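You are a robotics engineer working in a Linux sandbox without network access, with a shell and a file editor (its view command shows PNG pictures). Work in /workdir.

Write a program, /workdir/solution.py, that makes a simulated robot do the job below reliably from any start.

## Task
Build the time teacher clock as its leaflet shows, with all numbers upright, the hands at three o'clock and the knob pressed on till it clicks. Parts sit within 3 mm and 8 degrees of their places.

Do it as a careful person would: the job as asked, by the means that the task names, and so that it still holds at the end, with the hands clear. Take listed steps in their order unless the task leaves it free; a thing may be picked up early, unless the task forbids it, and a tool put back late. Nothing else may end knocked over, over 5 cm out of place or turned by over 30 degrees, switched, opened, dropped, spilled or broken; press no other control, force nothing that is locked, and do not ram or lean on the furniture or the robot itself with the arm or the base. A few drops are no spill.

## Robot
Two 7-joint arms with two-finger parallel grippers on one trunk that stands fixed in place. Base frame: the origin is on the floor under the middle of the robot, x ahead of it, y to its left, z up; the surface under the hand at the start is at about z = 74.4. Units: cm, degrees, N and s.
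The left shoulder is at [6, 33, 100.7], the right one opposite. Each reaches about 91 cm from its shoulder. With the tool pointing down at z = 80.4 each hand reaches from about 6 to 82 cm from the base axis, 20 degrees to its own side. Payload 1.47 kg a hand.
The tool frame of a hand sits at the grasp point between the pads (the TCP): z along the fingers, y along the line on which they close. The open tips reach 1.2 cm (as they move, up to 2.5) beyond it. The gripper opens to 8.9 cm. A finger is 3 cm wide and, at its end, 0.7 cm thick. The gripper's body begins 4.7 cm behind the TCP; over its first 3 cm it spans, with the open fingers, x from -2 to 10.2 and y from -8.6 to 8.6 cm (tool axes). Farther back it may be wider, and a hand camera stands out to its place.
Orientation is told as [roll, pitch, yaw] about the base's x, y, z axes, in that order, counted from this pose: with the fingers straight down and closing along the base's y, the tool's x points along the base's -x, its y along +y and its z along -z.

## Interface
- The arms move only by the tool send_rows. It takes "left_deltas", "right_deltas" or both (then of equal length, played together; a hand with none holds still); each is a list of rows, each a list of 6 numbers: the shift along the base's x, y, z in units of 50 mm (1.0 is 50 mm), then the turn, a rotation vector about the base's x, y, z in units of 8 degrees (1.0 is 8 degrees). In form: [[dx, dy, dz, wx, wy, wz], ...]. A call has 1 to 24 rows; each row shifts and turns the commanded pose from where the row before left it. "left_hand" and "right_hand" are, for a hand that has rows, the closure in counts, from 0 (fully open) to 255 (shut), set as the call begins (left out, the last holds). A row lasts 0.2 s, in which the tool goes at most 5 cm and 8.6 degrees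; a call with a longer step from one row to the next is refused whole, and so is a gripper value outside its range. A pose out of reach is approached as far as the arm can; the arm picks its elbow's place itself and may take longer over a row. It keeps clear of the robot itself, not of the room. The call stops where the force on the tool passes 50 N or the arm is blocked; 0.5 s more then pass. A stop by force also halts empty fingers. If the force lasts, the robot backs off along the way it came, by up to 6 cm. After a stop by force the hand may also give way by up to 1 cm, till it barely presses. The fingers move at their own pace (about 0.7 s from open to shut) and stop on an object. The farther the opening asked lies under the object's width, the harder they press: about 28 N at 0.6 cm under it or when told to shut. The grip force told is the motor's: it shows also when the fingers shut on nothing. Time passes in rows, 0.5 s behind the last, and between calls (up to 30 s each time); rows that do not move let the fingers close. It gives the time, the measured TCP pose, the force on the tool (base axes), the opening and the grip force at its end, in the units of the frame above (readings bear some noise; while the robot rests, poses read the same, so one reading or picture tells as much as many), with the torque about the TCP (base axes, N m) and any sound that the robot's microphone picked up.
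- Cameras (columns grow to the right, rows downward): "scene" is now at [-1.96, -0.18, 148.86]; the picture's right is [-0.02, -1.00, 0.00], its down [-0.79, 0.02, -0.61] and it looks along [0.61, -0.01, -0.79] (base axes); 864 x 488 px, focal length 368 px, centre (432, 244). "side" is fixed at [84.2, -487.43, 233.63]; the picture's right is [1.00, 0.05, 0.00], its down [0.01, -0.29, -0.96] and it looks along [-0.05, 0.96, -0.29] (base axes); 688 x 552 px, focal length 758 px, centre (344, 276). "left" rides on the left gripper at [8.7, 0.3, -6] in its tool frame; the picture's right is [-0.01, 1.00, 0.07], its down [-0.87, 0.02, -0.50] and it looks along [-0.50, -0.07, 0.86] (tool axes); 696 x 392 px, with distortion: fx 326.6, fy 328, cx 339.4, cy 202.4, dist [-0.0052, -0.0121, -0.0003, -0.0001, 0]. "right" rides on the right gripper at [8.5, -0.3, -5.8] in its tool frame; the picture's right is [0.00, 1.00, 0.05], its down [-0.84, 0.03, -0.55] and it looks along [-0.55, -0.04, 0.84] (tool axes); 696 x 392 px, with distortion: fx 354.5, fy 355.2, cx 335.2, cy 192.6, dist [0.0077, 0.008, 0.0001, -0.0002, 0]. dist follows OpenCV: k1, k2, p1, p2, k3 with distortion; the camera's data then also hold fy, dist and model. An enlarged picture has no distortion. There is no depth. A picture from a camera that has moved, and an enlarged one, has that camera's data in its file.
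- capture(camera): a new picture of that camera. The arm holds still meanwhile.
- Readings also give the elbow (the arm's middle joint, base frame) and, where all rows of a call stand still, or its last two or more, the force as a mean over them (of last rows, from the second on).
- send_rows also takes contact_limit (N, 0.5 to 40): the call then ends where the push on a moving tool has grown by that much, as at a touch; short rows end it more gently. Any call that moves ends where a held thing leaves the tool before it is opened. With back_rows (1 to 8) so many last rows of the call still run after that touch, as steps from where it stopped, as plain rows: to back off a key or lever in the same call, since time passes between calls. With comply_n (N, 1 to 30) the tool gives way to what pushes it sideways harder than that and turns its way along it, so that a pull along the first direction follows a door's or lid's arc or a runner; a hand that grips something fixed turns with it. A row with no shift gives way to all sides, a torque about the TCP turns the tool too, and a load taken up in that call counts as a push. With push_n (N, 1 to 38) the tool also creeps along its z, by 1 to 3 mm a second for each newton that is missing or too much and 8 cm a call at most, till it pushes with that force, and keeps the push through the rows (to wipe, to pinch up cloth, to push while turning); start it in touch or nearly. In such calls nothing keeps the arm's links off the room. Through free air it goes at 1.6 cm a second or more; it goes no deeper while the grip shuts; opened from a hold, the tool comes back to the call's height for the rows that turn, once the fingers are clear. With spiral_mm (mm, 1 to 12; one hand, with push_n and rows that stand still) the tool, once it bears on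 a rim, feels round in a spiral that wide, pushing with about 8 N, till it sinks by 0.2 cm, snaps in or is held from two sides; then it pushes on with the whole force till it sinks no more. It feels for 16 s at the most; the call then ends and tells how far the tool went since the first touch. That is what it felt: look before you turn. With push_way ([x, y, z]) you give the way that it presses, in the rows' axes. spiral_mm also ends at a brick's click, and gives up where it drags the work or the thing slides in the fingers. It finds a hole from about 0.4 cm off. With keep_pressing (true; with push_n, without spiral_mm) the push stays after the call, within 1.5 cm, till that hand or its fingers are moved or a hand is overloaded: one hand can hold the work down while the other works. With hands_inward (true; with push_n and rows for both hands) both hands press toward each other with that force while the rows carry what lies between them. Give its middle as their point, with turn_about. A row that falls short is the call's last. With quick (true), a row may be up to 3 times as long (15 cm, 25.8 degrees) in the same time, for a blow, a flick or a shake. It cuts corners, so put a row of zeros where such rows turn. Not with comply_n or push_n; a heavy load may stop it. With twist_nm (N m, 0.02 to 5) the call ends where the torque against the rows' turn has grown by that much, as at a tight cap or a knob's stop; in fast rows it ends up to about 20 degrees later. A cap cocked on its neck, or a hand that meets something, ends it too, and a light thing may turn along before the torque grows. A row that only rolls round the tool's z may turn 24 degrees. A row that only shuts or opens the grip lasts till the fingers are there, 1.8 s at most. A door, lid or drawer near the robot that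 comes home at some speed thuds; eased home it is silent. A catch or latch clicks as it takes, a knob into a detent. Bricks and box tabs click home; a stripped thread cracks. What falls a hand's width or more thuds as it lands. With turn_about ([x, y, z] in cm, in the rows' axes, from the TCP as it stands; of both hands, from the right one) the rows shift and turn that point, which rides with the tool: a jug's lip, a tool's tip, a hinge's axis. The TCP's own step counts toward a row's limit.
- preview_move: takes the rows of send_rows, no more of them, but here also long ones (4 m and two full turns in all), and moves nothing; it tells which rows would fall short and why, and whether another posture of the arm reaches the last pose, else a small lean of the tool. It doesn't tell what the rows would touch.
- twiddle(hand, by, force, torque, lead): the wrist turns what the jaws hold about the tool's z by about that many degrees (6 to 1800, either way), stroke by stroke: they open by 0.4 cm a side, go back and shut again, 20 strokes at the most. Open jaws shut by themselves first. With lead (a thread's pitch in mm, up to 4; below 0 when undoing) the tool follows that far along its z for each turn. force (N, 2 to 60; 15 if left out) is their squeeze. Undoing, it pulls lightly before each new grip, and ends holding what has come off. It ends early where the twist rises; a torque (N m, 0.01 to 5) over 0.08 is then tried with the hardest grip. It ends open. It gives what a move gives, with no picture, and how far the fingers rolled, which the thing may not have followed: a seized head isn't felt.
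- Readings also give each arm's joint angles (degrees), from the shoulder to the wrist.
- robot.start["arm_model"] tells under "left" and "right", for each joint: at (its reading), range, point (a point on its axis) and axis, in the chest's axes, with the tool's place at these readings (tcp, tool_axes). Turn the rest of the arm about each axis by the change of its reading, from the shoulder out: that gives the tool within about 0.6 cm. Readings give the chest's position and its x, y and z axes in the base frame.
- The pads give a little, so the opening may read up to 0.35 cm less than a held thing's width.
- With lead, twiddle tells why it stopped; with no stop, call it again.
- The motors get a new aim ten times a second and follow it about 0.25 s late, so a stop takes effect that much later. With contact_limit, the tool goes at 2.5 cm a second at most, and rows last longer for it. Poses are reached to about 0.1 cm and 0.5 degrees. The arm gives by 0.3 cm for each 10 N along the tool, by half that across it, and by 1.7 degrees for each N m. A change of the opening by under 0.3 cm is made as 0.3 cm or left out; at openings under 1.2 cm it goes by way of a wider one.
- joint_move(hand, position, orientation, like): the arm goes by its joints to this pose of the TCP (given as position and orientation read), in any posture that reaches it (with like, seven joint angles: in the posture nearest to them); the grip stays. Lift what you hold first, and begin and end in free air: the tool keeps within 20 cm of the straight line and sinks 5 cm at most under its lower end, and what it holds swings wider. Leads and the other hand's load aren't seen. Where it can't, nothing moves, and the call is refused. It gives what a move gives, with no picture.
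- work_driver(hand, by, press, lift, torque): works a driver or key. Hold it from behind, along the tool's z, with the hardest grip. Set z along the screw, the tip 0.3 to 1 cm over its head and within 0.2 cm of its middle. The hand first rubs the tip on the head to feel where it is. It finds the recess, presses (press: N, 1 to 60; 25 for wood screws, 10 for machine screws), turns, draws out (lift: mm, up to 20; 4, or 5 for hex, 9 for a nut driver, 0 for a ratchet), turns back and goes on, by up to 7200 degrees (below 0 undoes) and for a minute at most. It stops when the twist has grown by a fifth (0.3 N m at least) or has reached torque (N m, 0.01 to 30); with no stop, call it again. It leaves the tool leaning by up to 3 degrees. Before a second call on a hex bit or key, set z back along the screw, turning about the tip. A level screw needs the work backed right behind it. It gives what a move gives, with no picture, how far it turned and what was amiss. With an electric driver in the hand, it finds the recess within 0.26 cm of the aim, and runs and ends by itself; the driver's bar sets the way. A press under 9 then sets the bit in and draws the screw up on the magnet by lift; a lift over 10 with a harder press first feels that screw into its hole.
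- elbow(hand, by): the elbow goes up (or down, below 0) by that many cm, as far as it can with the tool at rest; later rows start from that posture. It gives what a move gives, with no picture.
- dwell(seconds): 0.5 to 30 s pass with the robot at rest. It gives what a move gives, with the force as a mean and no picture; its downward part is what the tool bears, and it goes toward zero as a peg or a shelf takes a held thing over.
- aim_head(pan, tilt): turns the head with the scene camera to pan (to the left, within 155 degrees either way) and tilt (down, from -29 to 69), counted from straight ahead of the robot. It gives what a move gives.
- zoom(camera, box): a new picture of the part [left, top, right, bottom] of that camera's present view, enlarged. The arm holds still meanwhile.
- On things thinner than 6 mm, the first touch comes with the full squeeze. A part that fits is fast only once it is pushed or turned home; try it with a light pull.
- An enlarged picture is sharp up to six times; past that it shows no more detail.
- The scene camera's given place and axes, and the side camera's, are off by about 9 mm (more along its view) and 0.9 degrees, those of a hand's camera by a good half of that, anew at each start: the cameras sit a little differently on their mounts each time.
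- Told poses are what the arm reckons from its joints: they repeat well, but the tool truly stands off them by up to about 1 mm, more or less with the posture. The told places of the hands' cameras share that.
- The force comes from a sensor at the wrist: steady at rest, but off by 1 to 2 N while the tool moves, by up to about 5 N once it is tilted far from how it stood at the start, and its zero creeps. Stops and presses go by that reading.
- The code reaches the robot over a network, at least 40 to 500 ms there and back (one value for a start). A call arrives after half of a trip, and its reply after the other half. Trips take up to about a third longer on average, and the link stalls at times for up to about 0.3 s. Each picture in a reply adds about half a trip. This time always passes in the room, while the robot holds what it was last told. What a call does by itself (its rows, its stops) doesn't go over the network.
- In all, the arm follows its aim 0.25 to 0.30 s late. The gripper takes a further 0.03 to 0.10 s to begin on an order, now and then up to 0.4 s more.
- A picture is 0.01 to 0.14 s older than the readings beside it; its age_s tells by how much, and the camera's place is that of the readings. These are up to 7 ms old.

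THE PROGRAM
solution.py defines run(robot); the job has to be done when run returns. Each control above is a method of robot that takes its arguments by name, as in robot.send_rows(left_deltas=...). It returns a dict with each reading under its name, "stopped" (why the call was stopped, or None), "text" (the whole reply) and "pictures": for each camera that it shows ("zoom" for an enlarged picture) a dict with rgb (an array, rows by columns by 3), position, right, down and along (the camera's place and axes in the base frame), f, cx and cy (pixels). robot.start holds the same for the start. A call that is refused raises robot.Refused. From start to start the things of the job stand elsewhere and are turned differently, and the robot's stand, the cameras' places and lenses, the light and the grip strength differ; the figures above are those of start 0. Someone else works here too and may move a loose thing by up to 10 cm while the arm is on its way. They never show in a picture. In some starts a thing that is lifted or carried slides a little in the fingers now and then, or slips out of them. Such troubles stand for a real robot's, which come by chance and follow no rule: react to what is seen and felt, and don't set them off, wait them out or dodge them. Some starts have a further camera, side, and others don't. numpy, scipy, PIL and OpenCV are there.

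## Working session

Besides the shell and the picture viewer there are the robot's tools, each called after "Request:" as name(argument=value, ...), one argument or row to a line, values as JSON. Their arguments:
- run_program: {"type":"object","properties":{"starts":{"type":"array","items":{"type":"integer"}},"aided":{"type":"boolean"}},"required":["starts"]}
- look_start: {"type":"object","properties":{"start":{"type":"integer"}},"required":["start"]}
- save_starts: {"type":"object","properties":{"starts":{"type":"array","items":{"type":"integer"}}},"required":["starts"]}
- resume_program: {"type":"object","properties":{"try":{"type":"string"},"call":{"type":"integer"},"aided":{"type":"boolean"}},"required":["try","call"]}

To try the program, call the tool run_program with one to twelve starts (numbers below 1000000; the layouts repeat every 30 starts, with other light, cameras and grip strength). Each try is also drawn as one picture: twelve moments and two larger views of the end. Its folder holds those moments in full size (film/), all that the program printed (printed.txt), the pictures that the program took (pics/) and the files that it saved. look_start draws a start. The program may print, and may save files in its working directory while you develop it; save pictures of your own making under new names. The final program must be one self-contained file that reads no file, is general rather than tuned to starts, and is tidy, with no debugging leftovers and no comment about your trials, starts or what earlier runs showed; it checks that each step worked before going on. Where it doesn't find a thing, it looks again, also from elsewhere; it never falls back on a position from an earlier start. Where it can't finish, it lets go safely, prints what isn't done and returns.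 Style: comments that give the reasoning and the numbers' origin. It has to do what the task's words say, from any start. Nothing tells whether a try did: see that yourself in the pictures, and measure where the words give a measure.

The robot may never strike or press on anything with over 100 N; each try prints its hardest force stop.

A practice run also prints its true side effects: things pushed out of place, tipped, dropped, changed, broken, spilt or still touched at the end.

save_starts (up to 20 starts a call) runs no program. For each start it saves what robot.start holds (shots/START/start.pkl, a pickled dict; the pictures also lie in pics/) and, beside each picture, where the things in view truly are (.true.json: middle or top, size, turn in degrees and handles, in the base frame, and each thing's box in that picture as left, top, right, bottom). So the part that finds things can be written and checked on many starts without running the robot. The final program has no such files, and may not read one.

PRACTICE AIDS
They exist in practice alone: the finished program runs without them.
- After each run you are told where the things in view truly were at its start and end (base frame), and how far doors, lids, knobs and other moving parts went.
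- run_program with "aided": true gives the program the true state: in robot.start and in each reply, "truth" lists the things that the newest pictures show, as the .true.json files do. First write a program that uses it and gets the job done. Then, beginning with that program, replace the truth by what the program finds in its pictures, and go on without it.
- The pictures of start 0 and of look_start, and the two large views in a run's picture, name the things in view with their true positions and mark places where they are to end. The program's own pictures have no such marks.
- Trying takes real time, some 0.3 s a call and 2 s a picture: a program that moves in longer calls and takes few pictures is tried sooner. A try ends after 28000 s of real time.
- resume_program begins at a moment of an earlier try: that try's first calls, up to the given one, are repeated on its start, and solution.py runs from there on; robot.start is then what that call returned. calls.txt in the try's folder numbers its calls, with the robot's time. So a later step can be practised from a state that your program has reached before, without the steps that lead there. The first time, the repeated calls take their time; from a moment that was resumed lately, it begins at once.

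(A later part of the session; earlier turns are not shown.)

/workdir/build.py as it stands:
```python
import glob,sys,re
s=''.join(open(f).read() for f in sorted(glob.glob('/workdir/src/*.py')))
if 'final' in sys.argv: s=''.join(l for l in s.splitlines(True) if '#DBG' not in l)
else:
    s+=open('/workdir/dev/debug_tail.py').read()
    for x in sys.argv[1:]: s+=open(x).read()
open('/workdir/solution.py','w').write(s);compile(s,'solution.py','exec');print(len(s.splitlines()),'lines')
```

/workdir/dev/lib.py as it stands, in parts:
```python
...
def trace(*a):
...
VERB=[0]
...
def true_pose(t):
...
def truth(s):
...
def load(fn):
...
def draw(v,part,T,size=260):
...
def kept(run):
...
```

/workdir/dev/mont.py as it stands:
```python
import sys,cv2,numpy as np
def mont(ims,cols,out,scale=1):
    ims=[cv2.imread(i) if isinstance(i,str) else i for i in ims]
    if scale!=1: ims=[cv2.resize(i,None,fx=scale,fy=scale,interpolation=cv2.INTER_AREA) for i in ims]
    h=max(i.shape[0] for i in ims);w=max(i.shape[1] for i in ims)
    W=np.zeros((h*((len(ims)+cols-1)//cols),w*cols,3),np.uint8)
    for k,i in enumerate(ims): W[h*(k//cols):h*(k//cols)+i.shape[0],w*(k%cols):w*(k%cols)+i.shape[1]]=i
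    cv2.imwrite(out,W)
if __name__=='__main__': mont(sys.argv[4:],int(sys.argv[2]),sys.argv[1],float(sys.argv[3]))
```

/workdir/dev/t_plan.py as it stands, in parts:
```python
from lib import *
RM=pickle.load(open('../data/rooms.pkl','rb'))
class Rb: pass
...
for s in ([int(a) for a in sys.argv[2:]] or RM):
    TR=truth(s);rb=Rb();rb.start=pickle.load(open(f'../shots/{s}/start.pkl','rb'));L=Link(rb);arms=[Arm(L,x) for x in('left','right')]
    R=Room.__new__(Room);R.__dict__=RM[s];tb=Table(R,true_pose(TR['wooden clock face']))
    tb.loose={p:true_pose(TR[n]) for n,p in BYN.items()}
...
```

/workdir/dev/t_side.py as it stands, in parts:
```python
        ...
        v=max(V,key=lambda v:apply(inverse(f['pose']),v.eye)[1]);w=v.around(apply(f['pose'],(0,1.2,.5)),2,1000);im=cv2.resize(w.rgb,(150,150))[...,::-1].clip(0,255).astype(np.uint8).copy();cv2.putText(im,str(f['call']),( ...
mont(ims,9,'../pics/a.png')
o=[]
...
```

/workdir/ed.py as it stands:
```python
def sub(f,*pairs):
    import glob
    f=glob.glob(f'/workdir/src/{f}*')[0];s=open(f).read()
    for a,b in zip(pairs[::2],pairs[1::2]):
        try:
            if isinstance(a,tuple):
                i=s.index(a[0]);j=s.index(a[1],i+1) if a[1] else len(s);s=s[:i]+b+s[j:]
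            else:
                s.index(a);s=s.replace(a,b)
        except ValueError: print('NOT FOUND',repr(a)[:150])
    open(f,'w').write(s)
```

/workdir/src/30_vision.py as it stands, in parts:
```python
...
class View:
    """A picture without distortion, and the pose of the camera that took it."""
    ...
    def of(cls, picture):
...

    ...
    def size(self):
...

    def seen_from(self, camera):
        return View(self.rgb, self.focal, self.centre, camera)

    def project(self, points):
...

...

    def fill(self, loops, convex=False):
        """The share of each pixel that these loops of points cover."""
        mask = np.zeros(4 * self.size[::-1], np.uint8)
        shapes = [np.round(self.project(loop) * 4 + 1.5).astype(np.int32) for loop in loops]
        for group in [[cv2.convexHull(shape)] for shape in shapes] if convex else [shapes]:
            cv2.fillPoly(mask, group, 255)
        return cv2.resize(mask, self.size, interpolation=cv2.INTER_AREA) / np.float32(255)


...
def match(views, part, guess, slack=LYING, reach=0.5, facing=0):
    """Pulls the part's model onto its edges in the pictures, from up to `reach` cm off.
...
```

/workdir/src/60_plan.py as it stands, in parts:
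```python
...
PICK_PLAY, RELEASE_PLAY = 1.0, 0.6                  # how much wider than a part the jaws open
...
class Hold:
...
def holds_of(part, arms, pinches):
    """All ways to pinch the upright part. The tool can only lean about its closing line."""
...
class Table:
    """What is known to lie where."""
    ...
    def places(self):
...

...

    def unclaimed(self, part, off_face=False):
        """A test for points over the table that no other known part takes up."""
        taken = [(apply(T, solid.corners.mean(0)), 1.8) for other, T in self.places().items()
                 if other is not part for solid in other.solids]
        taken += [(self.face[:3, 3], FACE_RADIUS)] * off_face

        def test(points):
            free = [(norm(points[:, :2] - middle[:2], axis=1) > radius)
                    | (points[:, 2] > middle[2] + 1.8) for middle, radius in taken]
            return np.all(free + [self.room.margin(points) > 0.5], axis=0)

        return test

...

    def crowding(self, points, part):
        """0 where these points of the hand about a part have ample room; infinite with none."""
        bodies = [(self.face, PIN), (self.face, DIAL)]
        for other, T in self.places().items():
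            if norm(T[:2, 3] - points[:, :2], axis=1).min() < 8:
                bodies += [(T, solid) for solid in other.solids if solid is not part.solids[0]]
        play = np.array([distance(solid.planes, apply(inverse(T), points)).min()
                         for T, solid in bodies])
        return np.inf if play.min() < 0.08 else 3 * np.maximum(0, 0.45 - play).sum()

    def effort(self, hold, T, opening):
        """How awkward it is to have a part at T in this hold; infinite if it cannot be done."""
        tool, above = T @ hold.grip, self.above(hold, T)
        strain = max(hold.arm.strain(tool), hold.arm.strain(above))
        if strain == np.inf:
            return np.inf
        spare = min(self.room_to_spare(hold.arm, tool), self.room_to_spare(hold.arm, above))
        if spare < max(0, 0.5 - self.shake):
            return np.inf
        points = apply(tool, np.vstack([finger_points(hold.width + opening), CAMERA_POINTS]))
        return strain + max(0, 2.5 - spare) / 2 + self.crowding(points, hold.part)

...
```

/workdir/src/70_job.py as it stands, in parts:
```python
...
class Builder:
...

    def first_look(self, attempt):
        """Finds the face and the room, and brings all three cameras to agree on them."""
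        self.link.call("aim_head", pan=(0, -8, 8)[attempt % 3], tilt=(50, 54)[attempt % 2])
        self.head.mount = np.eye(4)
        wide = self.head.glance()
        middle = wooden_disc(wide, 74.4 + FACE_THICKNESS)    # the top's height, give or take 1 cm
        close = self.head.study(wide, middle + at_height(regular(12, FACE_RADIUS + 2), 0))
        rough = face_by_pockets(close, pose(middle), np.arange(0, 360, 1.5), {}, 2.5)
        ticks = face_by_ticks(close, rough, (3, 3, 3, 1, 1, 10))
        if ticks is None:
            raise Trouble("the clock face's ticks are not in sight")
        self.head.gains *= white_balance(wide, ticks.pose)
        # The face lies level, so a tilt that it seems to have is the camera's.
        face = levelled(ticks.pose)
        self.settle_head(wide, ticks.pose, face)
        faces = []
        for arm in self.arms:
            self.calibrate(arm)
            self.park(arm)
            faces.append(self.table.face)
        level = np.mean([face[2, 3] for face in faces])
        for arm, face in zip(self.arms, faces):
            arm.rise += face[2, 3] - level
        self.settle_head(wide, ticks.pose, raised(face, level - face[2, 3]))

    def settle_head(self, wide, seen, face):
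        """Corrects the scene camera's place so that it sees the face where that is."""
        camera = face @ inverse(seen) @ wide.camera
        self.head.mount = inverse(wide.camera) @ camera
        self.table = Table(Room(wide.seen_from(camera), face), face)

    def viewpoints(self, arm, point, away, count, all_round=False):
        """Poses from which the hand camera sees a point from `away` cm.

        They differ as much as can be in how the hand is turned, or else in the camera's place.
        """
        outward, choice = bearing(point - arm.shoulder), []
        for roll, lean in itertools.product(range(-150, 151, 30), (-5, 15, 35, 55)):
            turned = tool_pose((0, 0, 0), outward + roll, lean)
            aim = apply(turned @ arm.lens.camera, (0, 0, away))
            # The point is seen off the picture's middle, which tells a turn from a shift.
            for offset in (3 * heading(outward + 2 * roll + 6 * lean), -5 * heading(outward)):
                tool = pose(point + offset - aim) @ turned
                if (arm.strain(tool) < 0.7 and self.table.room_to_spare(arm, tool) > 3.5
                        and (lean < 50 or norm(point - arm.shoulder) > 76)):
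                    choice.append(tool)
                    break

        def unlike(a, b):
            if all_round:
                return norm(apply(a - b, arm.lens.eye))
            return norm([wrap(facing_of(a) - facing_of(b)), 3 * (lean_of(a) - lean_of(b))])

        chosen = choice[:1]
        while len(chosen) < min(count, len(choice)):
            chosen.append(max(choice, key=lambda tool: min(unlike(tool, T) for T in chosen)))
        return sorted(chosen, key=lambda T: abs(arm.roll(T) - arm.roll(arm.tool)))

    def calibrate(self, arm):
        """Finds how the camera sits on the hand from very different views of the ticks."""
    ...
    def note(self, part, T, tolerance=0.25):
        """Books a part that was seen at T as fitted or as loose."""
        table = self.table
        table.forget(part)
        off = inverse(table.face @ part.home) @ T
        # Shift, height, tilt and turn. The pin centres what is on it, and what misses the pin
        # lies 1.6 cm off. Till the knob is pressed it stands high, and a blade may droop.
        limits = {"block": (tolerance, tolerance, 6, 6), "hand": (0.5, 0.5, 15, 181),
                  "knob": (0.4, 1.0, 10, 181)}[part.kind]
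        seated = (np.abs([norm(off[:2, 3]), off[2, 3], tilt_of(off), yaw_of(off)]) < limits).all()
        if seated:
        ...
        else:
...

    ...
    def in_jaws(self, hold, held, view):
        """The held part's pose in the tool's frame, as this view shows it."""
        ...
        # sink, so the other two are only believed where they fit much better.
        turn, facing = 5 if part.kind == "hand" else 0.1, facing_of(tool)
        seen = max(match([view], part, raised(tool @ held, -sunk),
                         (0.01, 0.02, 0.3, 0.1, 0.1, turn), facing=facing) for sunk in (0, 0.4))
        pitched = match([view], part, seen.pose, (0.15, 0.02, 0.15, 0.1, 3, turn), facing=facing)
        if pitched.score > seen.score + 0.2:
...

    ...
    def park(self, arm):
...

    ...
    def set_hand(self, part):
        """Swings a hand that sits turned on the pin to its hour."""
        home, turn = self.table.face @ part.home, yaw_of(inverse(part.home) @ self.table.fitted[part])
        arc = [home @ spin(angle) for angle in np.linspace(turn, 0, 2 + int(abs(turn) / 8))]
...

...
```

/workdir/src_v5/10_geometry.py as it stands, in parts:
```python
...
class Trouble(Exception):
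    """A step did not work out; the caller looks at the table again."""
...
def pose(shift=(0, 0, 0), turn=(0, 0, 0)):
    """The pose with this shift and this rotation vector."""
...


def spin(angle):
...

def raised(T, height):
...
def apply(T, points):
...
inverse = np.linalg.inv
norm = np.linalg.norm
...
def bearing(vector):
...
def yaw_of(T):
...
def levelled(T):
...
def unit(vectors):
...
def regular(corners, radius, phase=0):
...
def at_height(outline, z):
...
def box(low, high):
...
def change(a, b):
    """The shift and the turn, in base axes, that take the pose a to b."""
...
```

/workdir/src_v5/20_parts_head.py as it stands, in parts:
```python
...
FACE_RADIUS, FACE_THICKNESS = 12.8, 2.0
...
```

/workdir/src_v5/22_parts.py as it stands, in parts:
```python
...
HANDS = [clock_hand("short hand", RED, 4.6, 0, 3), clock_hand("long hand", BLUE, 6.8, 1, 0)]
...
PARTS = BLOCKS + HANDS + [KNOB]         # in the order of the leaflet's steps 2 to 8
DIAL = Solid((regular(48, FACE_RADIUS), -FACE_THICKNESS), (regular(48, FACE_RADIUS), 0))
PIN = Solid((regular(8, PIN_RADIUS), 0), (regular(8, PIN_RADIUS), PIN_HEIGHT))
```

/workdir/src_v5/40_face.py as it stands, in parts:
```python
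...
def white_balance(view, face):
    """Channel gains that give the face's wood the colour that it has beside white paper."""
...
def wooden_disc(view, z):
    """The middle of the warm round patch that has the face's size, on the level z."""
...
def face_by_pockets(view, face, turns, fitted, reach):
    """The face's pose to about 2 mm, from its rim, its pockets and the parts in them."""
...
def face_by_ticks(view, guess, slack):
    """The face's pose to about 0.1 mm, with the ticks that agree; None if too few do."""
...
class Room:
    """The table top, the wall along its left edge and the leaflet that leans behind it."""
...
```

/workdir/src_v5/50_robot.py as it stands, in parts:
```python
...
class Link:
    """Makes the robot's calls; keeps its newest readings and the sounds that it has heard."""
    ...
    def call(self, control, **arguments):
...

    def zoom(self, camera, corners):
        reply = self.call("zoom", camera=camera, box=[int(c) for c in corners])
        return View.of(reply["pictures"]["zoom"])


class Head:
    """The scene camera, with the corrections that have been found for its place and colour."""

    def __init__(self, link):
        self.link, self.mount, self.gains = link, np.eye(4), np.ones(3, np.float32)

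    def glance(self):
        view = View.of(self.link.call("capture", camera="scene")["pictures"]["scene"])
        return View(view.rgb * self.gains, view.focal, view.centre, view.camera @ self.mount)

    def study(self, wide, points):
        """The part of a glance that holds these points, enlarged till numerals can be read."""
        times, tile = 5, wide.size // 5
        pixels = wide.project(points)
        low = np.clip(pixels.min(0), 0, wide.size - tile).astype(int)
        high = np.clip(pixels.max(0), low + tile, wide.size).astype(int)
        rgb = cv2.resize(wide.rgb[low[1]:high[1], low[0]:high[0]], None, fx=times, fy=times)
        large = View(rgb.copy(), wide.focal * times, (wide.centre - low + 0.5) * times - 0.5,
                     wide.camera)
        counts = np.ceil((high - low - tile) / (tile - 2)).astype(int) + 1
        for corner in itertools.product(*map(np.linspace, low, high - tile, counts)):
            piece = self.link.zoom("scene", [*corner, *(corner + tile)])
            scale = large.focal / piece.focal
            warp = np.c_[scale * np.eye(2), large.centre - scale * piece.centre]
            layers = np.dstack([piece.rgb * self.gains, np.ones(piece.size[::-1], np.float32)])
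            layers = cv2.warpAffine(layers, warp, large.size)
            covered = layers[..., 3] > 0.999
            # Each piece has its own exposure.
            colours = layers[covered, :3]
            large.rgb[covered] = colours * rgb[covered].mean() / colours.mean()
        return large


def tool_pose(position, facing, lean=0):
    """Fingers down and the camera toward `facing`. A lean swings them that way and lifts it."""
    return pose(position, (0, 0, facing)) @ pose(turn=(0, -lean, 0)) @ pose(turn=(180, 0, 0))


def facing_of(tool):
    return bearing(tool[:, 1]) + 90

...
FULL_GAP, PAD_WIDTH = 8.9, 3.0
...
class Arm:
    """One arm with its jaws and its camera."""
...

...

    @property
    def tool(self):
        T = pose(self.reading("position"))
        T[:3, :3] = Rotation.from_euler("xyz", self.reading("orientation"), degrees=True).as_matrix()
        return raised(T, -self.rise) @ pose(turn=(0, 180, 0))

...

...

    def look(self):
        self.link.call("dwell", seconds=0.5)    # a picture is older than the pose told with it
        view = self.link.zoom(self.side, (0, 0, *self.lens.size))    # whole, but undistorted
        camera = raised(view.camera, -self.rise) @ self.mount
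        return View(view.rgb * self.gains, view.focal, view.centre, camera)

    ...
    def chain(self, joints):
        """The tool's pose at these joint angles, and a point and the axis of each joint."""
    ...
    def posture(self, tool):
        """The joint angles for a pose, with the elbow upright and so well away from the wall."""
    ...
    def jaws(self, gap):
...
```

View /workdir/pics/a.png

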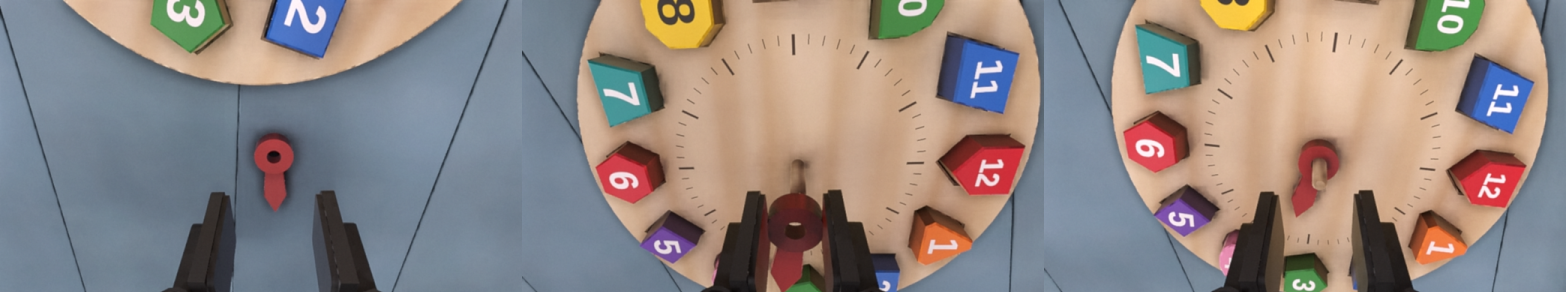

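```bash
cd /workdir; cat > /tmp/e.py <<'EOF'
from ed import sub
sub('60',
'''    def crowding(self, points, part):
        """0 where these points of the hand about a part have ample room; infinite with none."""
        bodies = [(self.face, PIN), (self.face, DIAL)]
        for other, T in self.places().items():
''','''    def crowding(self, points, part, place):
        """0 where these points of the hand about a part have ample room; infinite with none."""
        bodies = [(self.face, PIN), (self.face, DIAL)]
        for other, T in {**self.places(), part: place}.items():
''',
'self.crowding(points, hold.part)','self.crowding(points, hold.part, T)')
sub('30',
'''    def seen_from(self, camera):''','''    @property
    def rays_to_pixels(self):
        return np.c_[np.eye(3, 2) * self.focal, [*self.centre, 1]] @ self.camera[:3, :3].T

    def seen_from(self, camera):''',
'''    def fill(self, loops''','''    def paste(self, piece):
        """Lays in a picture that was taken from the same place, with its own exposure."""
        layers = np.dstack([piece.rgb, np.ones(piece.size[::-1])]).astype(np.float32)
        warp = self.rays_to_pixels @ inverse(piece.rays_to_pixels)
        layers = cv2.warpPerspective(layers, warp, self.size)
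        covered = layers[..., 3] > 0.999
        old, new = self.rgb[covered], layers[covered, :3]
        self.rgb[covered] = new * (old.sum() + 1) / (new[old.any(1)].sum() + 1)

    def fill(self, loops''')
sub('50',
('class Head:','def tool_pose'),'',
'''    def look(self):
        self.link.call("dwell", seconds=0.5)    # a picture is older than the pose told with it
        view = self.link.zoom(self.side, (0, 0, *self.lens.size))    # whole, but undistorted
''','''    def look(self, low=(0, 0), high=np.inf):
        """A part of the camera's view, or all of it; taken by zoom, it has no distortion."""
        self.link.call("dwell", seconds=0.5)    # a picture is older than the pose told with it
        view = self.link.zoom(self.side, np.maximum(low, 0), np.minimum(high, self.lens.size))
''',
'''    def zoom(self, camera, corners):
        reply = self.call("zoom", camera=camera, box=[int(c) for c in corners])
''','''    def zoom(self, camera, low, high):
        reply = self.call("zoom", camera=camera, box=[int(edge) for edge in (*low, *high)])
''')
s=open('src/50_robot.py').read().rstrip('\n')+'''


class Head:
    """The camera that sees the whole table, with corrections for its place and its colours."""

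    def __init__(self, link):
        self.link, self.mount, self.gains = link, np.eye(4), np.ones(3, np.float32)

    def whole(self):
        return View.of(self.link.call("capture", camera="scene")["pictures"]["scene"])

    def pieces(self, wide, corners, tile):
        return [self.link.zoom("scene", corner, corner + tile) for corner in corners]

    def corrected(self, view):
        return View(view.rgb * self.gains, view.focal, view.centre, view.camera @ self.mount)

    def glance(self):
        return self.corrected(self.whole())

    def study(self, wide, points):
        """The part of a glance that holds these points, enlarged till numerals can be read."""
        times, tile = 5, wide.size // 5
        pixels = wide.project(points)
        low = np.clip(pixels.min(0), 0, wide.size - tile).astype(int)
        high = np.clip(pixels.max(0), low + tile, wide.size).astype(int)
        rgb = cv2.resize(wide.rgb[low[1]:high[1], low[0]:high[0]], None, fx=times, fy=times)
        large = View(rgb, wide.focal * times, (wide.centre - low + 0.5) * times - 0.5, wide.camera)
        counts = np.ceil((high - low - tile) / (tile - 2)).astype(int) + 1
        corners = itertools.product(*map(np.linspace, low, high - tile, counts))
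        for piece in self.pieces(wide, corners, tile):
            large.paste(self.corrected(piece))
        return large


class Periscope(Head):
    """A hand camera in the head's stead: turned about its lens, its pictures join into one."""

    def __init__(self, arm):
        super().__init__(arm.link)
        # Some 60 cm over the table's front, where the arm can still point it all ways, it looks
        # down by 66 degrees: midway between the near edge and the leaflet's top.
        eye = arm.shoulder * (1, 0.3, 1) + (38, 0, 34)
        self.arm, self.camera = arm, pose(eye, (0, 0, -90)) @ pose(turn=(-90 - 66, 0, 0))

    def whole(self):
        wide = View(np.zeros((440, 720, 3), np.float32), 240, np.array([360, 220]), self.camera)
        corners = itertools.product(*map(np.linspace, (0, 0), wide.size * 2 / 3, (4, 4)))
        for piece in self.pieces(wide, corners, wide.size / 3):
            wide.paste(piece)
        return wide

    def pieces(self, wide, corners, tile):
        arm, views = self.arm, []
        arm.jaws(FULL_GAP)
        arm.parked = False
        for corner in corners:
            rays = at_height((box(corner, corner + tile) - wide.centre) / wide.focal, 1)
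            right, down, along = unit(unit(rays).sum(0))
            # Aimed 8 degrees lower, the picture shows the piece above the fingers.
            tilt, pan = bearing((along, down)) + 8, np.degrees(np.arcsin(right))
            aim = self.camera @ pose(turn=(-tilt, 0, 0)) @ pose(turn=(0, 0.6 * pan, 0))
            arm.jump(aim @ inverse(arm.lens.camera @ arm.mount))
            pixels = arm.lens.seen_from(aim).project(apply(self.camera, 100 * rays))
            views.append(arm.look(pixels.min(0) - 8, pixels.max(0) + 8))
        arm.jump(arm.rest)
        arm.parked = True
        return views


'''
open('src/50_robot.py','w').write(s)
sub('70',
('    def first_look','    def viewpoints'),'''    def first_look(self, attempt):
        """Finds the face and the room, and brings all three cameras to agree on them."""
        if "head pan, tilt" in self.link.readings and attempt < 4:
            self.link.call("aim_head", pan=(0, -8, 8)[attempt % 3], tilt=(50, 54)[attempt % 2])
        else:       # a scene camera that is not on the head stands too far off to be of use
            self.head = Periscope(self.arms[1])
        self.settle_head()
        faces = []
        for arm in self.arms:
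            self.calibrate(arm)
            self.park(arm)
            faces.append(self.table.face)
        level = np.mean([face[2, 3] for face in faces])
        for arm, face in zip(self.arms, faces):
            arm.rise += face[2, 3] - level
        self.settle_head(raised(face, level - face[2, 3]))

    def settle_head(self, face=None):
        """Corrects the head camera's place so that it sees the face at this pose, or else level."""
        self.head.mount = np.eye(4)
        wide = self.head.glance()
        middle = wooden_disc(wide, 74.4 + FACE_THICKNESS)    # the top's height, give or take 1 cm
        close = self.head.study(wide, middle + at_height(regular(12, FACE_RADIUS + 2), 0))
        rough = face_by_pockets(close, pose(middle), np.arange(0, 360, 1.5), {}, 2.5)
        ticks = face_by_ticks(close, rough, (3, 3, 3, 1, 1, 10))
        if ticks is None:
            raise Trouble("the clock face's ticks are not in sight")
        face = levelled(ticks.pose) if face is None else face
        trace(" head", len(ticks.points), change(face, ticks.pose).round(2))  #DBG
        self.head.gains *= white_balance(wide, ticks.pose)
        camera = face @ inverse(ticks.pose) @ wide.camera
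        self.head.mount = inverse(wide.camera) @ camera
        self.table = Table(Room(wide.seen_from(camera), face), face)
        cv2.imwrite("wide.png", wide.rgb[..., ::-1].clip(0, 255).astype(np.uint8))  #DBG

''',
'''        turn, facing = 5 if part.kind == "hand" else 0.1, facing_of(tool)
        seen = max(match([view], part, raised(tool @ held, -sunk),
                         (0.01, 0.02, 0.3, 0.1, 0.1, turn), facing=facing) for sunk in (0, 0.4))
''','''        turn, guesses = (5, (0, -10, 10, -20, 20)) if part.kind == "hand" else (0.1, [0])
        facing = facing_of(tool)
        seen = max(match([view], part, raised(tool @ held @ spin(angle), -sunk),
                         (0.01, 0.02, 0.3, 0.1, 0.1, turn), facing=facing)
                   for sunk in (0, 0.4) for angle in guesses)
''',
'''        table = self.table

        def astray(part):
            return part in table.fitted and abs(yaw_of(inverse(part.home) @ table.fitted[part])) > 4
''','''        table = self.table

        def astray(part):           # where the fingers have failed to better it, less has to do
            return part in table.fitted and abs(table.error(part)) > (7 if table.shake else 4)
''',
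'''yaw_of(inverse(part.home) @ self.table.fitted[part])''','''self.table.error(part)''')
sub('60','''    def unclaimed(self''','''    def error(self, part):
        """By how much a fitted part is turned from its place."""
        return yaw_of(inverse(part.home) @ self.fitted[part])

    def unclaimed(self''')
EOF
PYTHONPATH=. python3 /tmp/e.py; cd dev; cat > t_tmp.py <<'EOF'
from lib import *
RM=pickle.load(open('../data/rooms.pkl','rb'))
class Rb: pass
# periscope postures
for s in (48,0,5):
    rb=Rb();rb.start=pickle.load(open(f'../shots/{s}/start.pkl','rb'));L=Link(rb);a=Arm(L,'right');P=Periscope(a)
    out=[]
    def jump(T):
        q=a.posture(T);c=a.chain(q);out.append(np.r_[q,norm(change(c[0],T)),c[1][3],c[1][5]])
    a.jump=jump;a.jaws=lambda g:0;B=[]
    def look(lo,hi): B.append(np.r_[lo,hi])
    a.look=look
    wide = View(np.zeros((440, 720, 3), np.float32), 240, np.array([360, 220]), P.camera)
    P.pieces(wide,itertools.product(*map(np.linspace, (0, 0), wide.size * 2 / 3, (4, 4))),wide.size/3)
    P.pieces(wide,itertools.product(*map(np.linspace, (0, 0), wide.size * 4/5, (5, 5))),wide.size/5)
    out=np.array(out);print(out.min(0).round(1));print(out.max(0).round(1));B=np.array(B);print(B.min(0).round(),B.max(0).round())
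# swing feasibility
rng=np.random.default_rng(0);bad=0;n=0
for s in RM:
    TR=truth(s);rb=Rb();rb.start=pickle.load(open(f'../shots/{s}/start.pkl','rb'));L=Link(rb);arms=[Arm(L,x) for x in('left','right')]
    R=Room.__new__(Room);R.__dict__=RM[s];tb=Table(R,pose((rng.uniform(0,5),0,0))@true_pose(TR['wooden clock face'])@spin(rng.uniform(-25,25)))
    for p in HANDS:
        turn=rng.uniform(-30,30);tb.fitted={q:q.home for q in PARTS};tb.fitted[p]=p.home@spin(turn);home=tb.face@p.home
        arc=[home@spin(x) for x in np.linspace(turn,0,3)]
        c=min(h.cost+max(tb.effort(h,T,1) for T in arc) for h in holds_of(p,arms,[p.by_the_blade]))
        print(round(c,1),end=' ')
print()
# in-jaws fits of hands
class B(Builder):
    def __init__(s): pass
VERB[0]=1
for r in ('024_start63','024_start46','022_start12','022_start30','022_start32','021_start37'):
  for k in kept(r):
    if k['tag']=='jaws' and k['part'].kind=='hand':
        class A: tool=k['tool']
        B().in_jaws(Hold(A,k['part'],2.4,None,0),k['held'],k['view'])
EOF
python3 t_tmp.py
```

```text
[ -11.6  -39.4   -0.2   77.7  -84.7  -45.3 -136.2    0.    -8.3  -41.   126.2   20.9  -31.5  122.7]
[ 57.3  -7.7  33.3 138.4  77.9 116.8 100.1   0.    6.8 -27.3 130.5  28.4  -4.7 149.8]
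[ 74.  17. 260. 199.] [399. 112. 585. 263.]
[ -10.5  -40.2   -0.2   76.   -84.6  -42.3 -136.2    0.    -8.7  -41.3  126.    20.3  -31.5  122.4]
[ 57.7  -7.6  29.7 140.   78.2 117.8  98.9   0.    6.8 -27.7 130.5  28.4  -5.8 150.5]
[ 85.  15. 267. 193.] [402. 108. 584. 256.]
[ -18.7  -43.2   -0.2   74.3  -86.9  -32.4 -136.2    0.    -9.1  -41.3  124.9   20.6  -31.5  122.4]
[ 56.4  -7.1  38.4 143.4  59.1 119.1  93.5   0.    7.  -24.5 130.5  28.4 -10.  150.9]
[134.  33. 299. 195.] [419. 117. 585. 251.]
0.8 0.0 0.8 0.0 1.8 1.2 0.8 0.7 0.8 0.5 0.8 0.0 2.8 1.4 0.8 0.0 0.8 0.5 2.3 0.0 0.8 0.0 0.8 0.0 
  jaws 0.43 [-0.    0.    0.15 -0.   -0.   -8.7 ]
  jaws 0.44 [ -0.    -0.     0.05   0.03   0.1  -18.5 ]
  jaws 0.84 [-0.    0.01 -0.06  0.02 -0.01  0.34]
  jaws 0.78 [-0.    0.   -0.    0.   -0.02 -0.56]
  jaws 0.83 [-0.    0.01 -0.03 -0.    0.   -0.79]
  jaws 0.74 [-0.    0.   -0.04  0.    0.   -0.17]
  jaws 0.87 [-0.   -0.   -0.07 -0.01 -0.06 -1.3 ]
  jaws 0.86 [-0.    0.   -0.04  0.    0.    0.13]
  jaws 0.72 [-0.    0.02  0.01 -0.02  0.02 -0.04]
  jaws 0.74 [-0.    0.   -0.09  0.    0.01  0.14]
  jaws 0.4 [-0.    0.02  0.02 -0.03  0.    0.43]
  jaws 0.73 [-0.    0.01 -0.01  0.04 -0.01  0.14]
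```

```bash
cd /workdir/dev; grep -n "jaws\|TROUBLE\|^short\|^long\|confirm .* hand" ../runs/024_start46/trace.txt | tail -22 | head -14; cat > t_hj.py <<'EOF'
from lib import *
class B(Builder):
    def __init__(s): pass
if not os.path.exists('/tmp/hj.pkl'):
    K=[]
    for d in sorted(glob.glob('../runs/01[789]*')+glob.glob('../runs/02*')):
        r=os.path.basename(d)
        try: ks=kept(r)
        except Exception as e: continue
        for k in ks:
            if k['tag']=='jaws' and k['part'].kind=='hand': K.append((r,k['call'],PARTS.index(k['part']),k['tool'],k['held'],k['view'].__dict__))
    pickle.dump(K,open('/tmp/hj.pkl','wb'))
ims=[];S=[]
for r,c,p,tool,held,v in pickle.load(open('/tmp/hj.pkl','rb')):
    v=View(**v);p=PARTS[p]
    class A: pass
    A.tool=tool;o=[]
    import lib;lib.trace=lambda *a:o.append(a)
    try: h=B().in_jaws(Hold(A,p,2.4,None,0),held,v)
    except Trouble as e: print(r,e);h=held
    S.append(o[0][1])
    if o[0][1]<float(sys.argv[1]) or abs(o[0][2][5])>3: print(r,c,p.name,o[0][1:]);ims.append(cv2.resize(draw(v,p,tool@h,420),(420,260)))
print(len(S),np.sort(S)[:20])
mont(ims,4,'../pics/a.png')
EOF
python3 t_hj.py .6
```

```text
1134:  confirm short hand 0.01 [ 0.91  0.73 38.31]
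1158:  jaws 0.41 [-0.   -0.    0.06  0.   -0.   -0.56]
1168:  confirm short hand 0.51 [ 0.08 -0.01 -2.44]
1169:long hand
1190:TROUBLE TEST DROP r=13.1 
1209:  confirm short hand 0.88 [-0.02 -0.   -2.12]
1242:  confirm long hand 0.14 [ 0.66 -5.37 68.56]
1244:long hand
1279:  confirm long hand 0.28 [  -0.05    0.38 -161.02]
1304:  jaws 0.83 [-0.    0.01 -0.07 -0.   -0.01  0.31]
1314:  confirm long hand 0.67 [-0.2   0.84  0.84]
1332:  confirm long hand 0.77 [ 0.07  0.11 -0.67]
1371:  confirm long hand 0.21 [ -2.33   0.15 -58.48]
1412:  jaws 0.78 [-0.   -0.   -0.    0.   -0.   -0.53]
017_start0 355 short hand (np.float64(0.73), array([-0.  ,  0.  ,  0.01,  0.  , -0.  ,  5.24]))
017_start15 300 short hand (np.float64(0.8), array([-0.  , -0.01, -0.  ,  0.  ,  0.04,  7.74]))
017_start2 387 long hand (np.float64(0.68), array([-0.  ,  0.01, -0.02, -0.  ,  0.01,  6.42]))
017_start8 448 long hand (np.float64(0.66), array([-0.  ,  0.01, -0.06, -0.  , -0.01,  3.47]))
018_start11 472 short hand (np.float64(0.55), array([-0.  ,  0.01, -0.15,  0.02, -0.  ,  1.68]))
018_start13 371 short hand (np.float64(0.93), array([-0.  , -0.01, -0.14,  0.  ,  0.  , -5.67]))
019_start11 293 short hand (np.float64(0.54), array([ 0.  , -0.01, -0.06,  0.05, -0.05,  1.52]))
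019_start14 297 short hand (np.float64(0.74), array([-0.  , -0.01, -0.01, -0.  ,  0.04, -7.42]))
019_start19 291 short hand (np.float64(0.57), array([-0.  , -0.01,  0.06,  0.  , -0.  ,  6.85]))
019_start19 311 long hand (np.float64(0.49), array([-0.  , -0.01,  0.  ,  0.02,  0.  ,  0.26]))
019_start19 451 long hand (np.float64(0.38), array([ 0.  , -0.01, -0.1 ,  0.02, -0.02,  0.3 ]))
021_start19 339 long hand (np.float64(0.49), array([-0.  , -0.01, -0.01,  0.05,  0.02,  0.24]))
021_start37 292 short hand (np.float64(0.4), array([-0.  ,  0.02,  0.02, -0.03,  0.  ,  0.43]))
022_start35 900 long hand (np.float64(0.72), array([-0.  , -0.01, -0.02,  0.  ,  0.01,  3.73]))
022_start49 391 long hand (np.float64(0.38), array([ 0.  , -0.  ,  0.  , -0.02, -0.02, -0.21]))
023_start40 925 long hand (np.float64(0.58), array([-0.  ,  0.  , -0.07,  0.  , -0.02, -0.61]))
024_start46 829 short hand (np.float64(0.44), array([ -0.  ,  -0.  ,   0.05,   0.03,   0.1 , -18.5 ]))
024_start63 585 short hand (np.float64(0.43), array([-0.  ,  0.  ,  0.15, -0.  , -0.  , -8.7 ]))
93 [0.38 0.38 0.4  0.43 0.44 0.49 0.49 0.54 0.55 0.57 0.58 0.6  0.6  0.61 0.63 0.63 0.64 0.64 0.64 0.65]
```

View /workdir/pics/a.png

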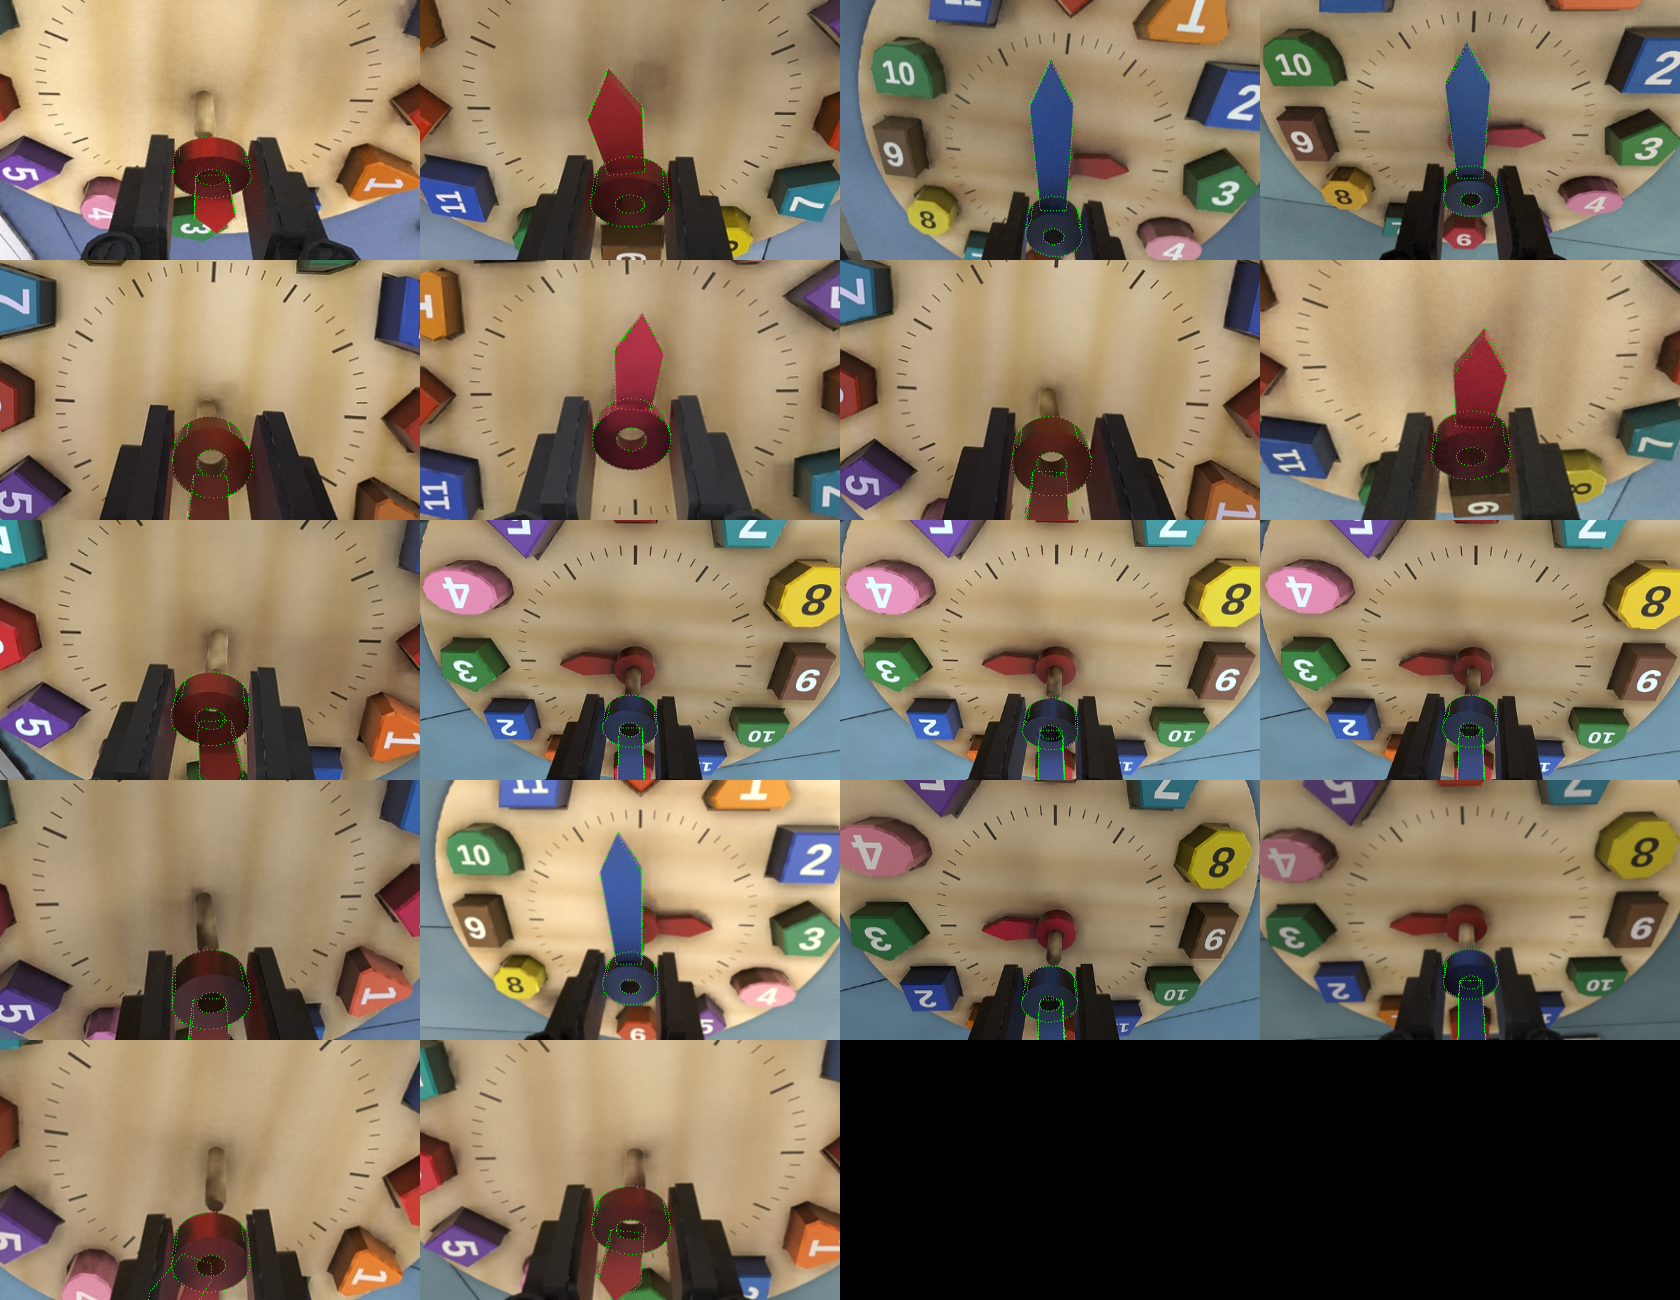

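```bash
cd /workdir; cat > /tmp/e.py <<'EOF'
from ed import sub
sub('70',
'''        turn, guesses = (5, (0, -10, 10, -20, 20)) if part.kind == "hand" else (0.1, [0])
        facing = facing_of(tool)
        seen = max(match([view], part, raised(tool @ held @ spin(angle), -sunk),
                         (0.01, 0.02, 0.3, 0.1, 0.1, turn), facing=facing)
                   for sunk in (0, 0.4) for angle in guesses)
''','''        turn, facing = 5 if part.kind == "hand" else 0.1, facing_of(tool)
        seen = max(match([view], part, raised(tool @ held, -sunk),
                         (0.01, 0.02, 0.3, 0.1, 0.1, turn), facing=facing) for sunk in (0, 0.4))
''')
EOF
PYTHONPATH=. python3 /tmp/e.py; cat > dev/x4.py <<'EOF'
# practice only: seat each clock hand turned the first time, to exercise set_hand
_ins = Builder.insert
_done = set()
def _insert(self, hold, held, seat):
    if hold.part.kind == "hand" and hold.part not in _done:
        _done.add(hold.part)
        rng = np.random.default_rng(int(abs(self.table.face[0, 3]) * 1000) + len(_done))
        for _ in range(10):
            s = seat @ spin(rng.choice([-1, 1]) * rng.uniform(10, 28))
            if self.table.effort(hold, self.table.face @ s, RELEASE_PLAY) < np.inf:
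                trace("TEST TURN", round(yaw_of(inverse(seat) @ s))); seat = s; break
    return _ins(self, hold, held, seat)
Builder.insert = _insert
EOF
python3 build.py dev/x4.py; cd dev; timeout 500 python3 t_plan.py 1 0 1 2 3 2>&1 | cut -c1-250 | tail -8
```

```text
2136 lines
0 3s r8[2] r8(3) 0.0 lean0 10 drift 10 2.1 dz -0.12 0 jumps 33 rows 547
Traceback (most recent call last):
  File "/workdir/dev/t_plan.py", line 8, in <module>
    R=Room.__new__(Room);R.__dict__=RM[s];tb=Table(R,true_pose(TR['wooden clock face']))
                                    ~~^^^
KeyError: 1
```

Request:
run_program(
  starts=[48,63,64,65],
)

```text
start 48: the program ran to its end; ended at 1641 s after 1286 calls; force stops 0; side effects: none; picture: runs/029_start48/film.png
truly, at the start (base frame, cm): wooden clock face middle [58.2, 5.2, 77.4], turned -172.0 degrees; number one block middle [59.5, 36.2, 75.9], turned -156.0 degrees; number two block middle [80.7, 32.8, 75.9], turned -177.0 degrees; number three block middle [55.3, 44.6, 75.9], turned 109.0 degrees; number four block middle [58.0, -27.8, 75.9], turned 124.0 degrees; number five block middle [53.7, -18.8, 75.9], turned -7.0 degrees; number six block middle [41.5, -31.2, 75.9], turned 85.0 degrees; number seven block middle [55.5, 26.0, 75.9], turned -100.0 degrees; number eight block middle [76.2, 22.3, 75.9], turned 44.0 degrees; number nine block middle [48.9, -12.7, 75.9], turned -96.0 degrees; number ten block middle [83.8, 20.2, 75.9], turned 78.0 degrees; number eleven block middle [67.8, -34.6, 75.9], turned 94.0 degrees; number twelve block middle [40.3, 35.9, 75.9], turned 137.0 degrees; short clock hand middle [52.9, -43.1, 75.3], turned 60.0 degrees; long clock hand middle [63.8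, 31.0, 75.3], turned -50.0 degrees; centre knob middle [58.8, -18.6, 75.8], turned -32.0 degrees
truly, at the end (base frame, cm): wooden clock face middle [58.2, 5.2, 77.4], turned -172.0 degrees; number one block middle [54.5, -4.1, 77.1], turned -173.0 degrees; number two block middle [50.3, -0.7, 77.1], turned -172.0 degrees; number three block middle [48.5, 3.7, 77.1], turned -174.0 degrees; number four block middle [49.1, 9.0, 77.1], turned -173.0 degrees; number five block middle [52.2, 13.1, 77.1], turned -172.0 degrees; number six block middle [56.9, 14.9, 77.1], turned -173.0 degrees; number seven block middle [61.8, 14.3, 77.1], turned -172.0 degrees; number eight block middle [65.9, 11.3, 77.1], turned -172.0 degrees; number nine block middle [67.9, 6.5, 77.1], turned -172.0 degrees; number ten block middle [67.2, 1.4, 77.1], turned -173.0 degrees; number eleven block middle [64.2, -2.5, 77.1], turned -173.0 degrees; number twelve block middle [59.5, -4.3, 77.1], turned -172.0 degrees; short clock hand middle [56.5, 5.0, 77.3], turned 97.0 degrees; long clock hand middle [58.5, 2.5, 78.3], turned -173.0 degrees; centre knob middle [58.2, 5.2, 79.8], turned 120.0 degrees
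The clock is built: all parts are seen in their places and the knob has clicked.
cpu 71 calls 1286

start 63: the program ran to its end; ended at 2493 s after 1832 calls; force stops 0; side effects: none; picture: runs/029_start63/film.png
truly, at the start (base frame, cm): wooden clock face middle [68.0, 3.2, 76.0], turned -110.0 degrees; number one block middle [73.5, 27.6, 74.5], turned -68.0 degrees; number two block middle [67.1, 42.0, 74.5], turned -86.0 degrees; number three block middle [55.9, -25.1, 74.5], turned 145.0 degrees; number four block middle [70.0, 35.8, 74.5], turned -127.0 degrees; number five block middle [57.5, 31.5, 74.5], turned -127.0 degrees; number six block middle [73.4, -37.2, 74.5], turned 65.0 degrees; number seven block middle [57.6, -13.7, 74.5], turned 161.0 degrees; number eight block middle [46.4, 18.0, 74.5], turned -60.0 degrees; number nine block middle [45.4, -3.8, 74.5], turned -177.0 degrees; number ten block middle [36.4, 21.6, 74.5], turned 77.0 degrees; number eleven block middle [75.0, -24.8, 74.5], turned -168.0 degrees; number twelve block middle [72.6, -13.1, 74.5], turned 70.0 degrees; short clock hand middle [60.6, -33.5, 73.9], turned -157.0 degrees; long clock hand middle [50.2, 35.3, 73.9], turned 20.0 degrees; centre knob middle [80.9, 34.8, 74.4], turned -69.0 degrees
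truly, at the end (base frame, cm): wooden clock face middle [68.1, 3.2, 76.0], turned -110.0 degrees; number one block middle [74.6, -4.4, 75.7], turned -110.0 degrees; number two block middle [69.7, -6.5, 75.7], turned -110.0 degrees; number three block middle [64.8, -6.0, 75.7], turned -110.0 degrees; number four block middle [60.5, -3.1, 75.7], turned -110.0 degrees; number five block middle [58.4, 1.5, 75.7], turned -110.0 degrees; number six block middle [58.9, 6.6, 75.7], turned -110.0 degrees; number seven block middle [61.9, 10.7, 75.7], turned -110.0 degrees; number eight block middle [66.4, 12.8, 75.7], turned -110.0 degrees; number nine block middle [71.6, 12.4, 75.7], turned -110.0 degrees; number ten block middle [75.6, 9.5, 75.7], turned -110.0 degrees; number eleven block middle [77.8, 4.9, 75.7], turned -110.0 degrees; number twelve block middle [77.1, -0.2, 75.7], turned -109.0 degrees; short clock hand middle [67.4, 1.6, 75.9], turned 156.0 degrees; long clock hand middle [70.4, 1.6, 76.7], turned -124.0 degrees; centre knob middle [80.9, 34.8, 74.4], turned -69.0 degrees
Not finished: the hands do not stay at three o'clock. Not in place: centre knob. The knob has not clicked.
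cpu 68 calls 1832

start 64: the program ran to its end; ended at 1519 s after 1042 calls; force stops 0; side effects: none; picture: runs/029_start64/film.png
truly, at the start (base frame, cm): wooden clock face middle [63.8, -1.4, 76.6], turned -79.0 degrees; number one block middle [51.0, 37.0, 75.1], turned 105.0 degrees; number two block middle [44.9, -2.5, 75.1], turned -62.0 degrees; number three block middle [64.0, 23.1, 75.1], turned 31.0 degrees; number four block middle [62.0, -26.2, 75.1], turned -56.0 degrees; number five block middle [69.3, 38.2, 75.1], turned 155.0 degrees; number six block middle [43.3, -26.2, 75.1], turned -61.0 degrees; number seven block middle [70.8, 29.8, 75.1], turned -100.0 degrees; number eight block middle [47.1, -40.9, 75.1], turned 121.0 degrees; number nine block middle [38.1, 18.3, 75.1], turned -81.0 degrees; number ten block middle [42.8, 8.8, 75.1], turned 143.0 degrees; number eleven block middle [69.3, -26.7, 75.1], turned -119.0 degrees; number twelve block middle [72.9, 20.6, 75.1], turned -34.0 degrees; short clock hand middle [34.4, -3.1, 74.5], turned -117.0 degrees; long clock hand middle [63.8, 42.1, 74.5], turned -176.0 degrees; centre knob middle [42.7, 33.0, 74.9], turned -89.0 degrees
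truly, at the end (base frame, cm): wooden clock face middle [63.8, -1.4, 76.6], turned -79.0 degrees; number one block middle [73.4, -4.5, 76.3], turned -79.0 degrees; number two block middle [70.4, -8.8, 76.3], turned -79.0 degrees; number three block middle [66.0, -11.0, 76.3], turned -78.0 degrees; number four block middle [60.7, -10.7, 76.3], turned -78.0 degrees; number five block middle [56.5, -8.0, 76.3], turned -78.0 degrees; number six block middle [54.2, -3.3, 76.3], turned -79.0 degrees; number seven block middle [54.5, 1.6, 76.3], turned -79.0 degrees; number eight block middle [57.3, 5.9, 76.3], turned -79.0 degrees; number nine block middle [61.9, 8.2, 76.3], turned -79.0 degrees; number ten block middle [67.0, 7.9, 76.3], turned -78.0 degrees; number eleven block middle [71.2, 5.1, 76.3], turned -79.0 degrees; number twelve block middle [73.3, 0.4, 76.3], turned -78.0 degrees; short clock hand middle [64.1, -3.2, 76.5], turned -170.0 degrees; long clock hand middle [66.5, -0.5, 77.4], turned -72.0 degrees; centre knob middle [63.8, -1.4, 79.0], turned 120.0 degrees
The clock is built: all parts are seen in their places and the knob has clicked.
cpu 119 calls 1042

start 65: the program ran to its end; ended at 1953 s after 1541 calls; force stops 0; side effects: none; picture: runs/029_start65/film.png
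truly, at the start (base frame, cm): wooden clock face middle [65.2, 10.5, 76.1], turned -94.0 degrees; number one block middle [37.9, -17.8, 74.6], turned 42.0 degrees; number two block middle [68.7, 53.5, 74.6], turned 106.0 degrees; number three block middle [41.1, 18.2, 74.6], turned -87.0 degrees; number four block middle [64.6, 27.0, 74.6], turned -174.0 degrees; number five block middle [42.2, -2.6, 74.6], turned 19.0 degrees; number six block middle [40.1, 22.9, 74.6], turned -61.0 degrees; number seven block middle [47.8, -8.4, 74.6], turned 151.0 degrees; number eight block middle [75.6, 26.5, 74.6], turned 55.0 degrees; number nine block middle [73.5, -14.5, 74.6], turned 62.0 degrees; number ten block middle [70.0, -7.0, 74.6], turned -48.0 degrees; number eleven block middle [55.3, -7.7, 74.6], turned -70.0 degrees; number twelve block middle [45.1, 4.1, 74.6], turned -163.0 degrees; short clock hand middle [65.4, -33.6, 74.0], turned -112.0 degrees; long clock hand middle [66.3, 44.7, 74.0], turned -138.0 degrees; centre knob middle [76.5, 36.0, 74.4], turned -127.0 degrees
truly, at the end (base frame, cm): wooden clock face middle [65.2, 10.5, 76.1], turned -94.0 degrees; number one block middle [73.6, 4.9, 75.8], turned -94.0 degrees; number two block middle [69.5, 1.7, 75.8], turned -95.0 degrees; number three block middle [64.7, 0.7, 75.8], turned -95.0 degrees; number four block middle [59.7, 2.4, 75.8], turned -94.0 degrees; number five block middle [56.4, 6.2, 75.8], turned -94.0 degrees; number six block middle [55.4, 11.1, 75.8], turned -95.0 degrees; number seven block middle [57.2, 16.0, 75.8], turned -94.0 degrees; number eight block middle [61.0, 19.3, 75.8], turned -94.0 degrees; number nine block middle [66.0, 20.3, 75.8], turned -94.0 degrees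; number ten block middle [70.8, 18.5, 75.8], turned -94.0 degrees; number eleven block middle [74.0, 14.7, 75.8], turned -94.0 degrees; number twelve block middle [74.8, 9.8, 75.8], turned -94.0 degrees; short clock hand middle [64.9, 8.7, 76.0], turned 170.0 degrees; long clock hand middle [68.0, 10.5, 76.8], turned -90.0 degrees; centre knob middle [65.3, 10.5, 78.6], turned 74.0 degrees
Not finished: the short hand is nowhere to be seen. Not in place: short hand. The knob has not clicked.
cpu 73 calls 1541
```

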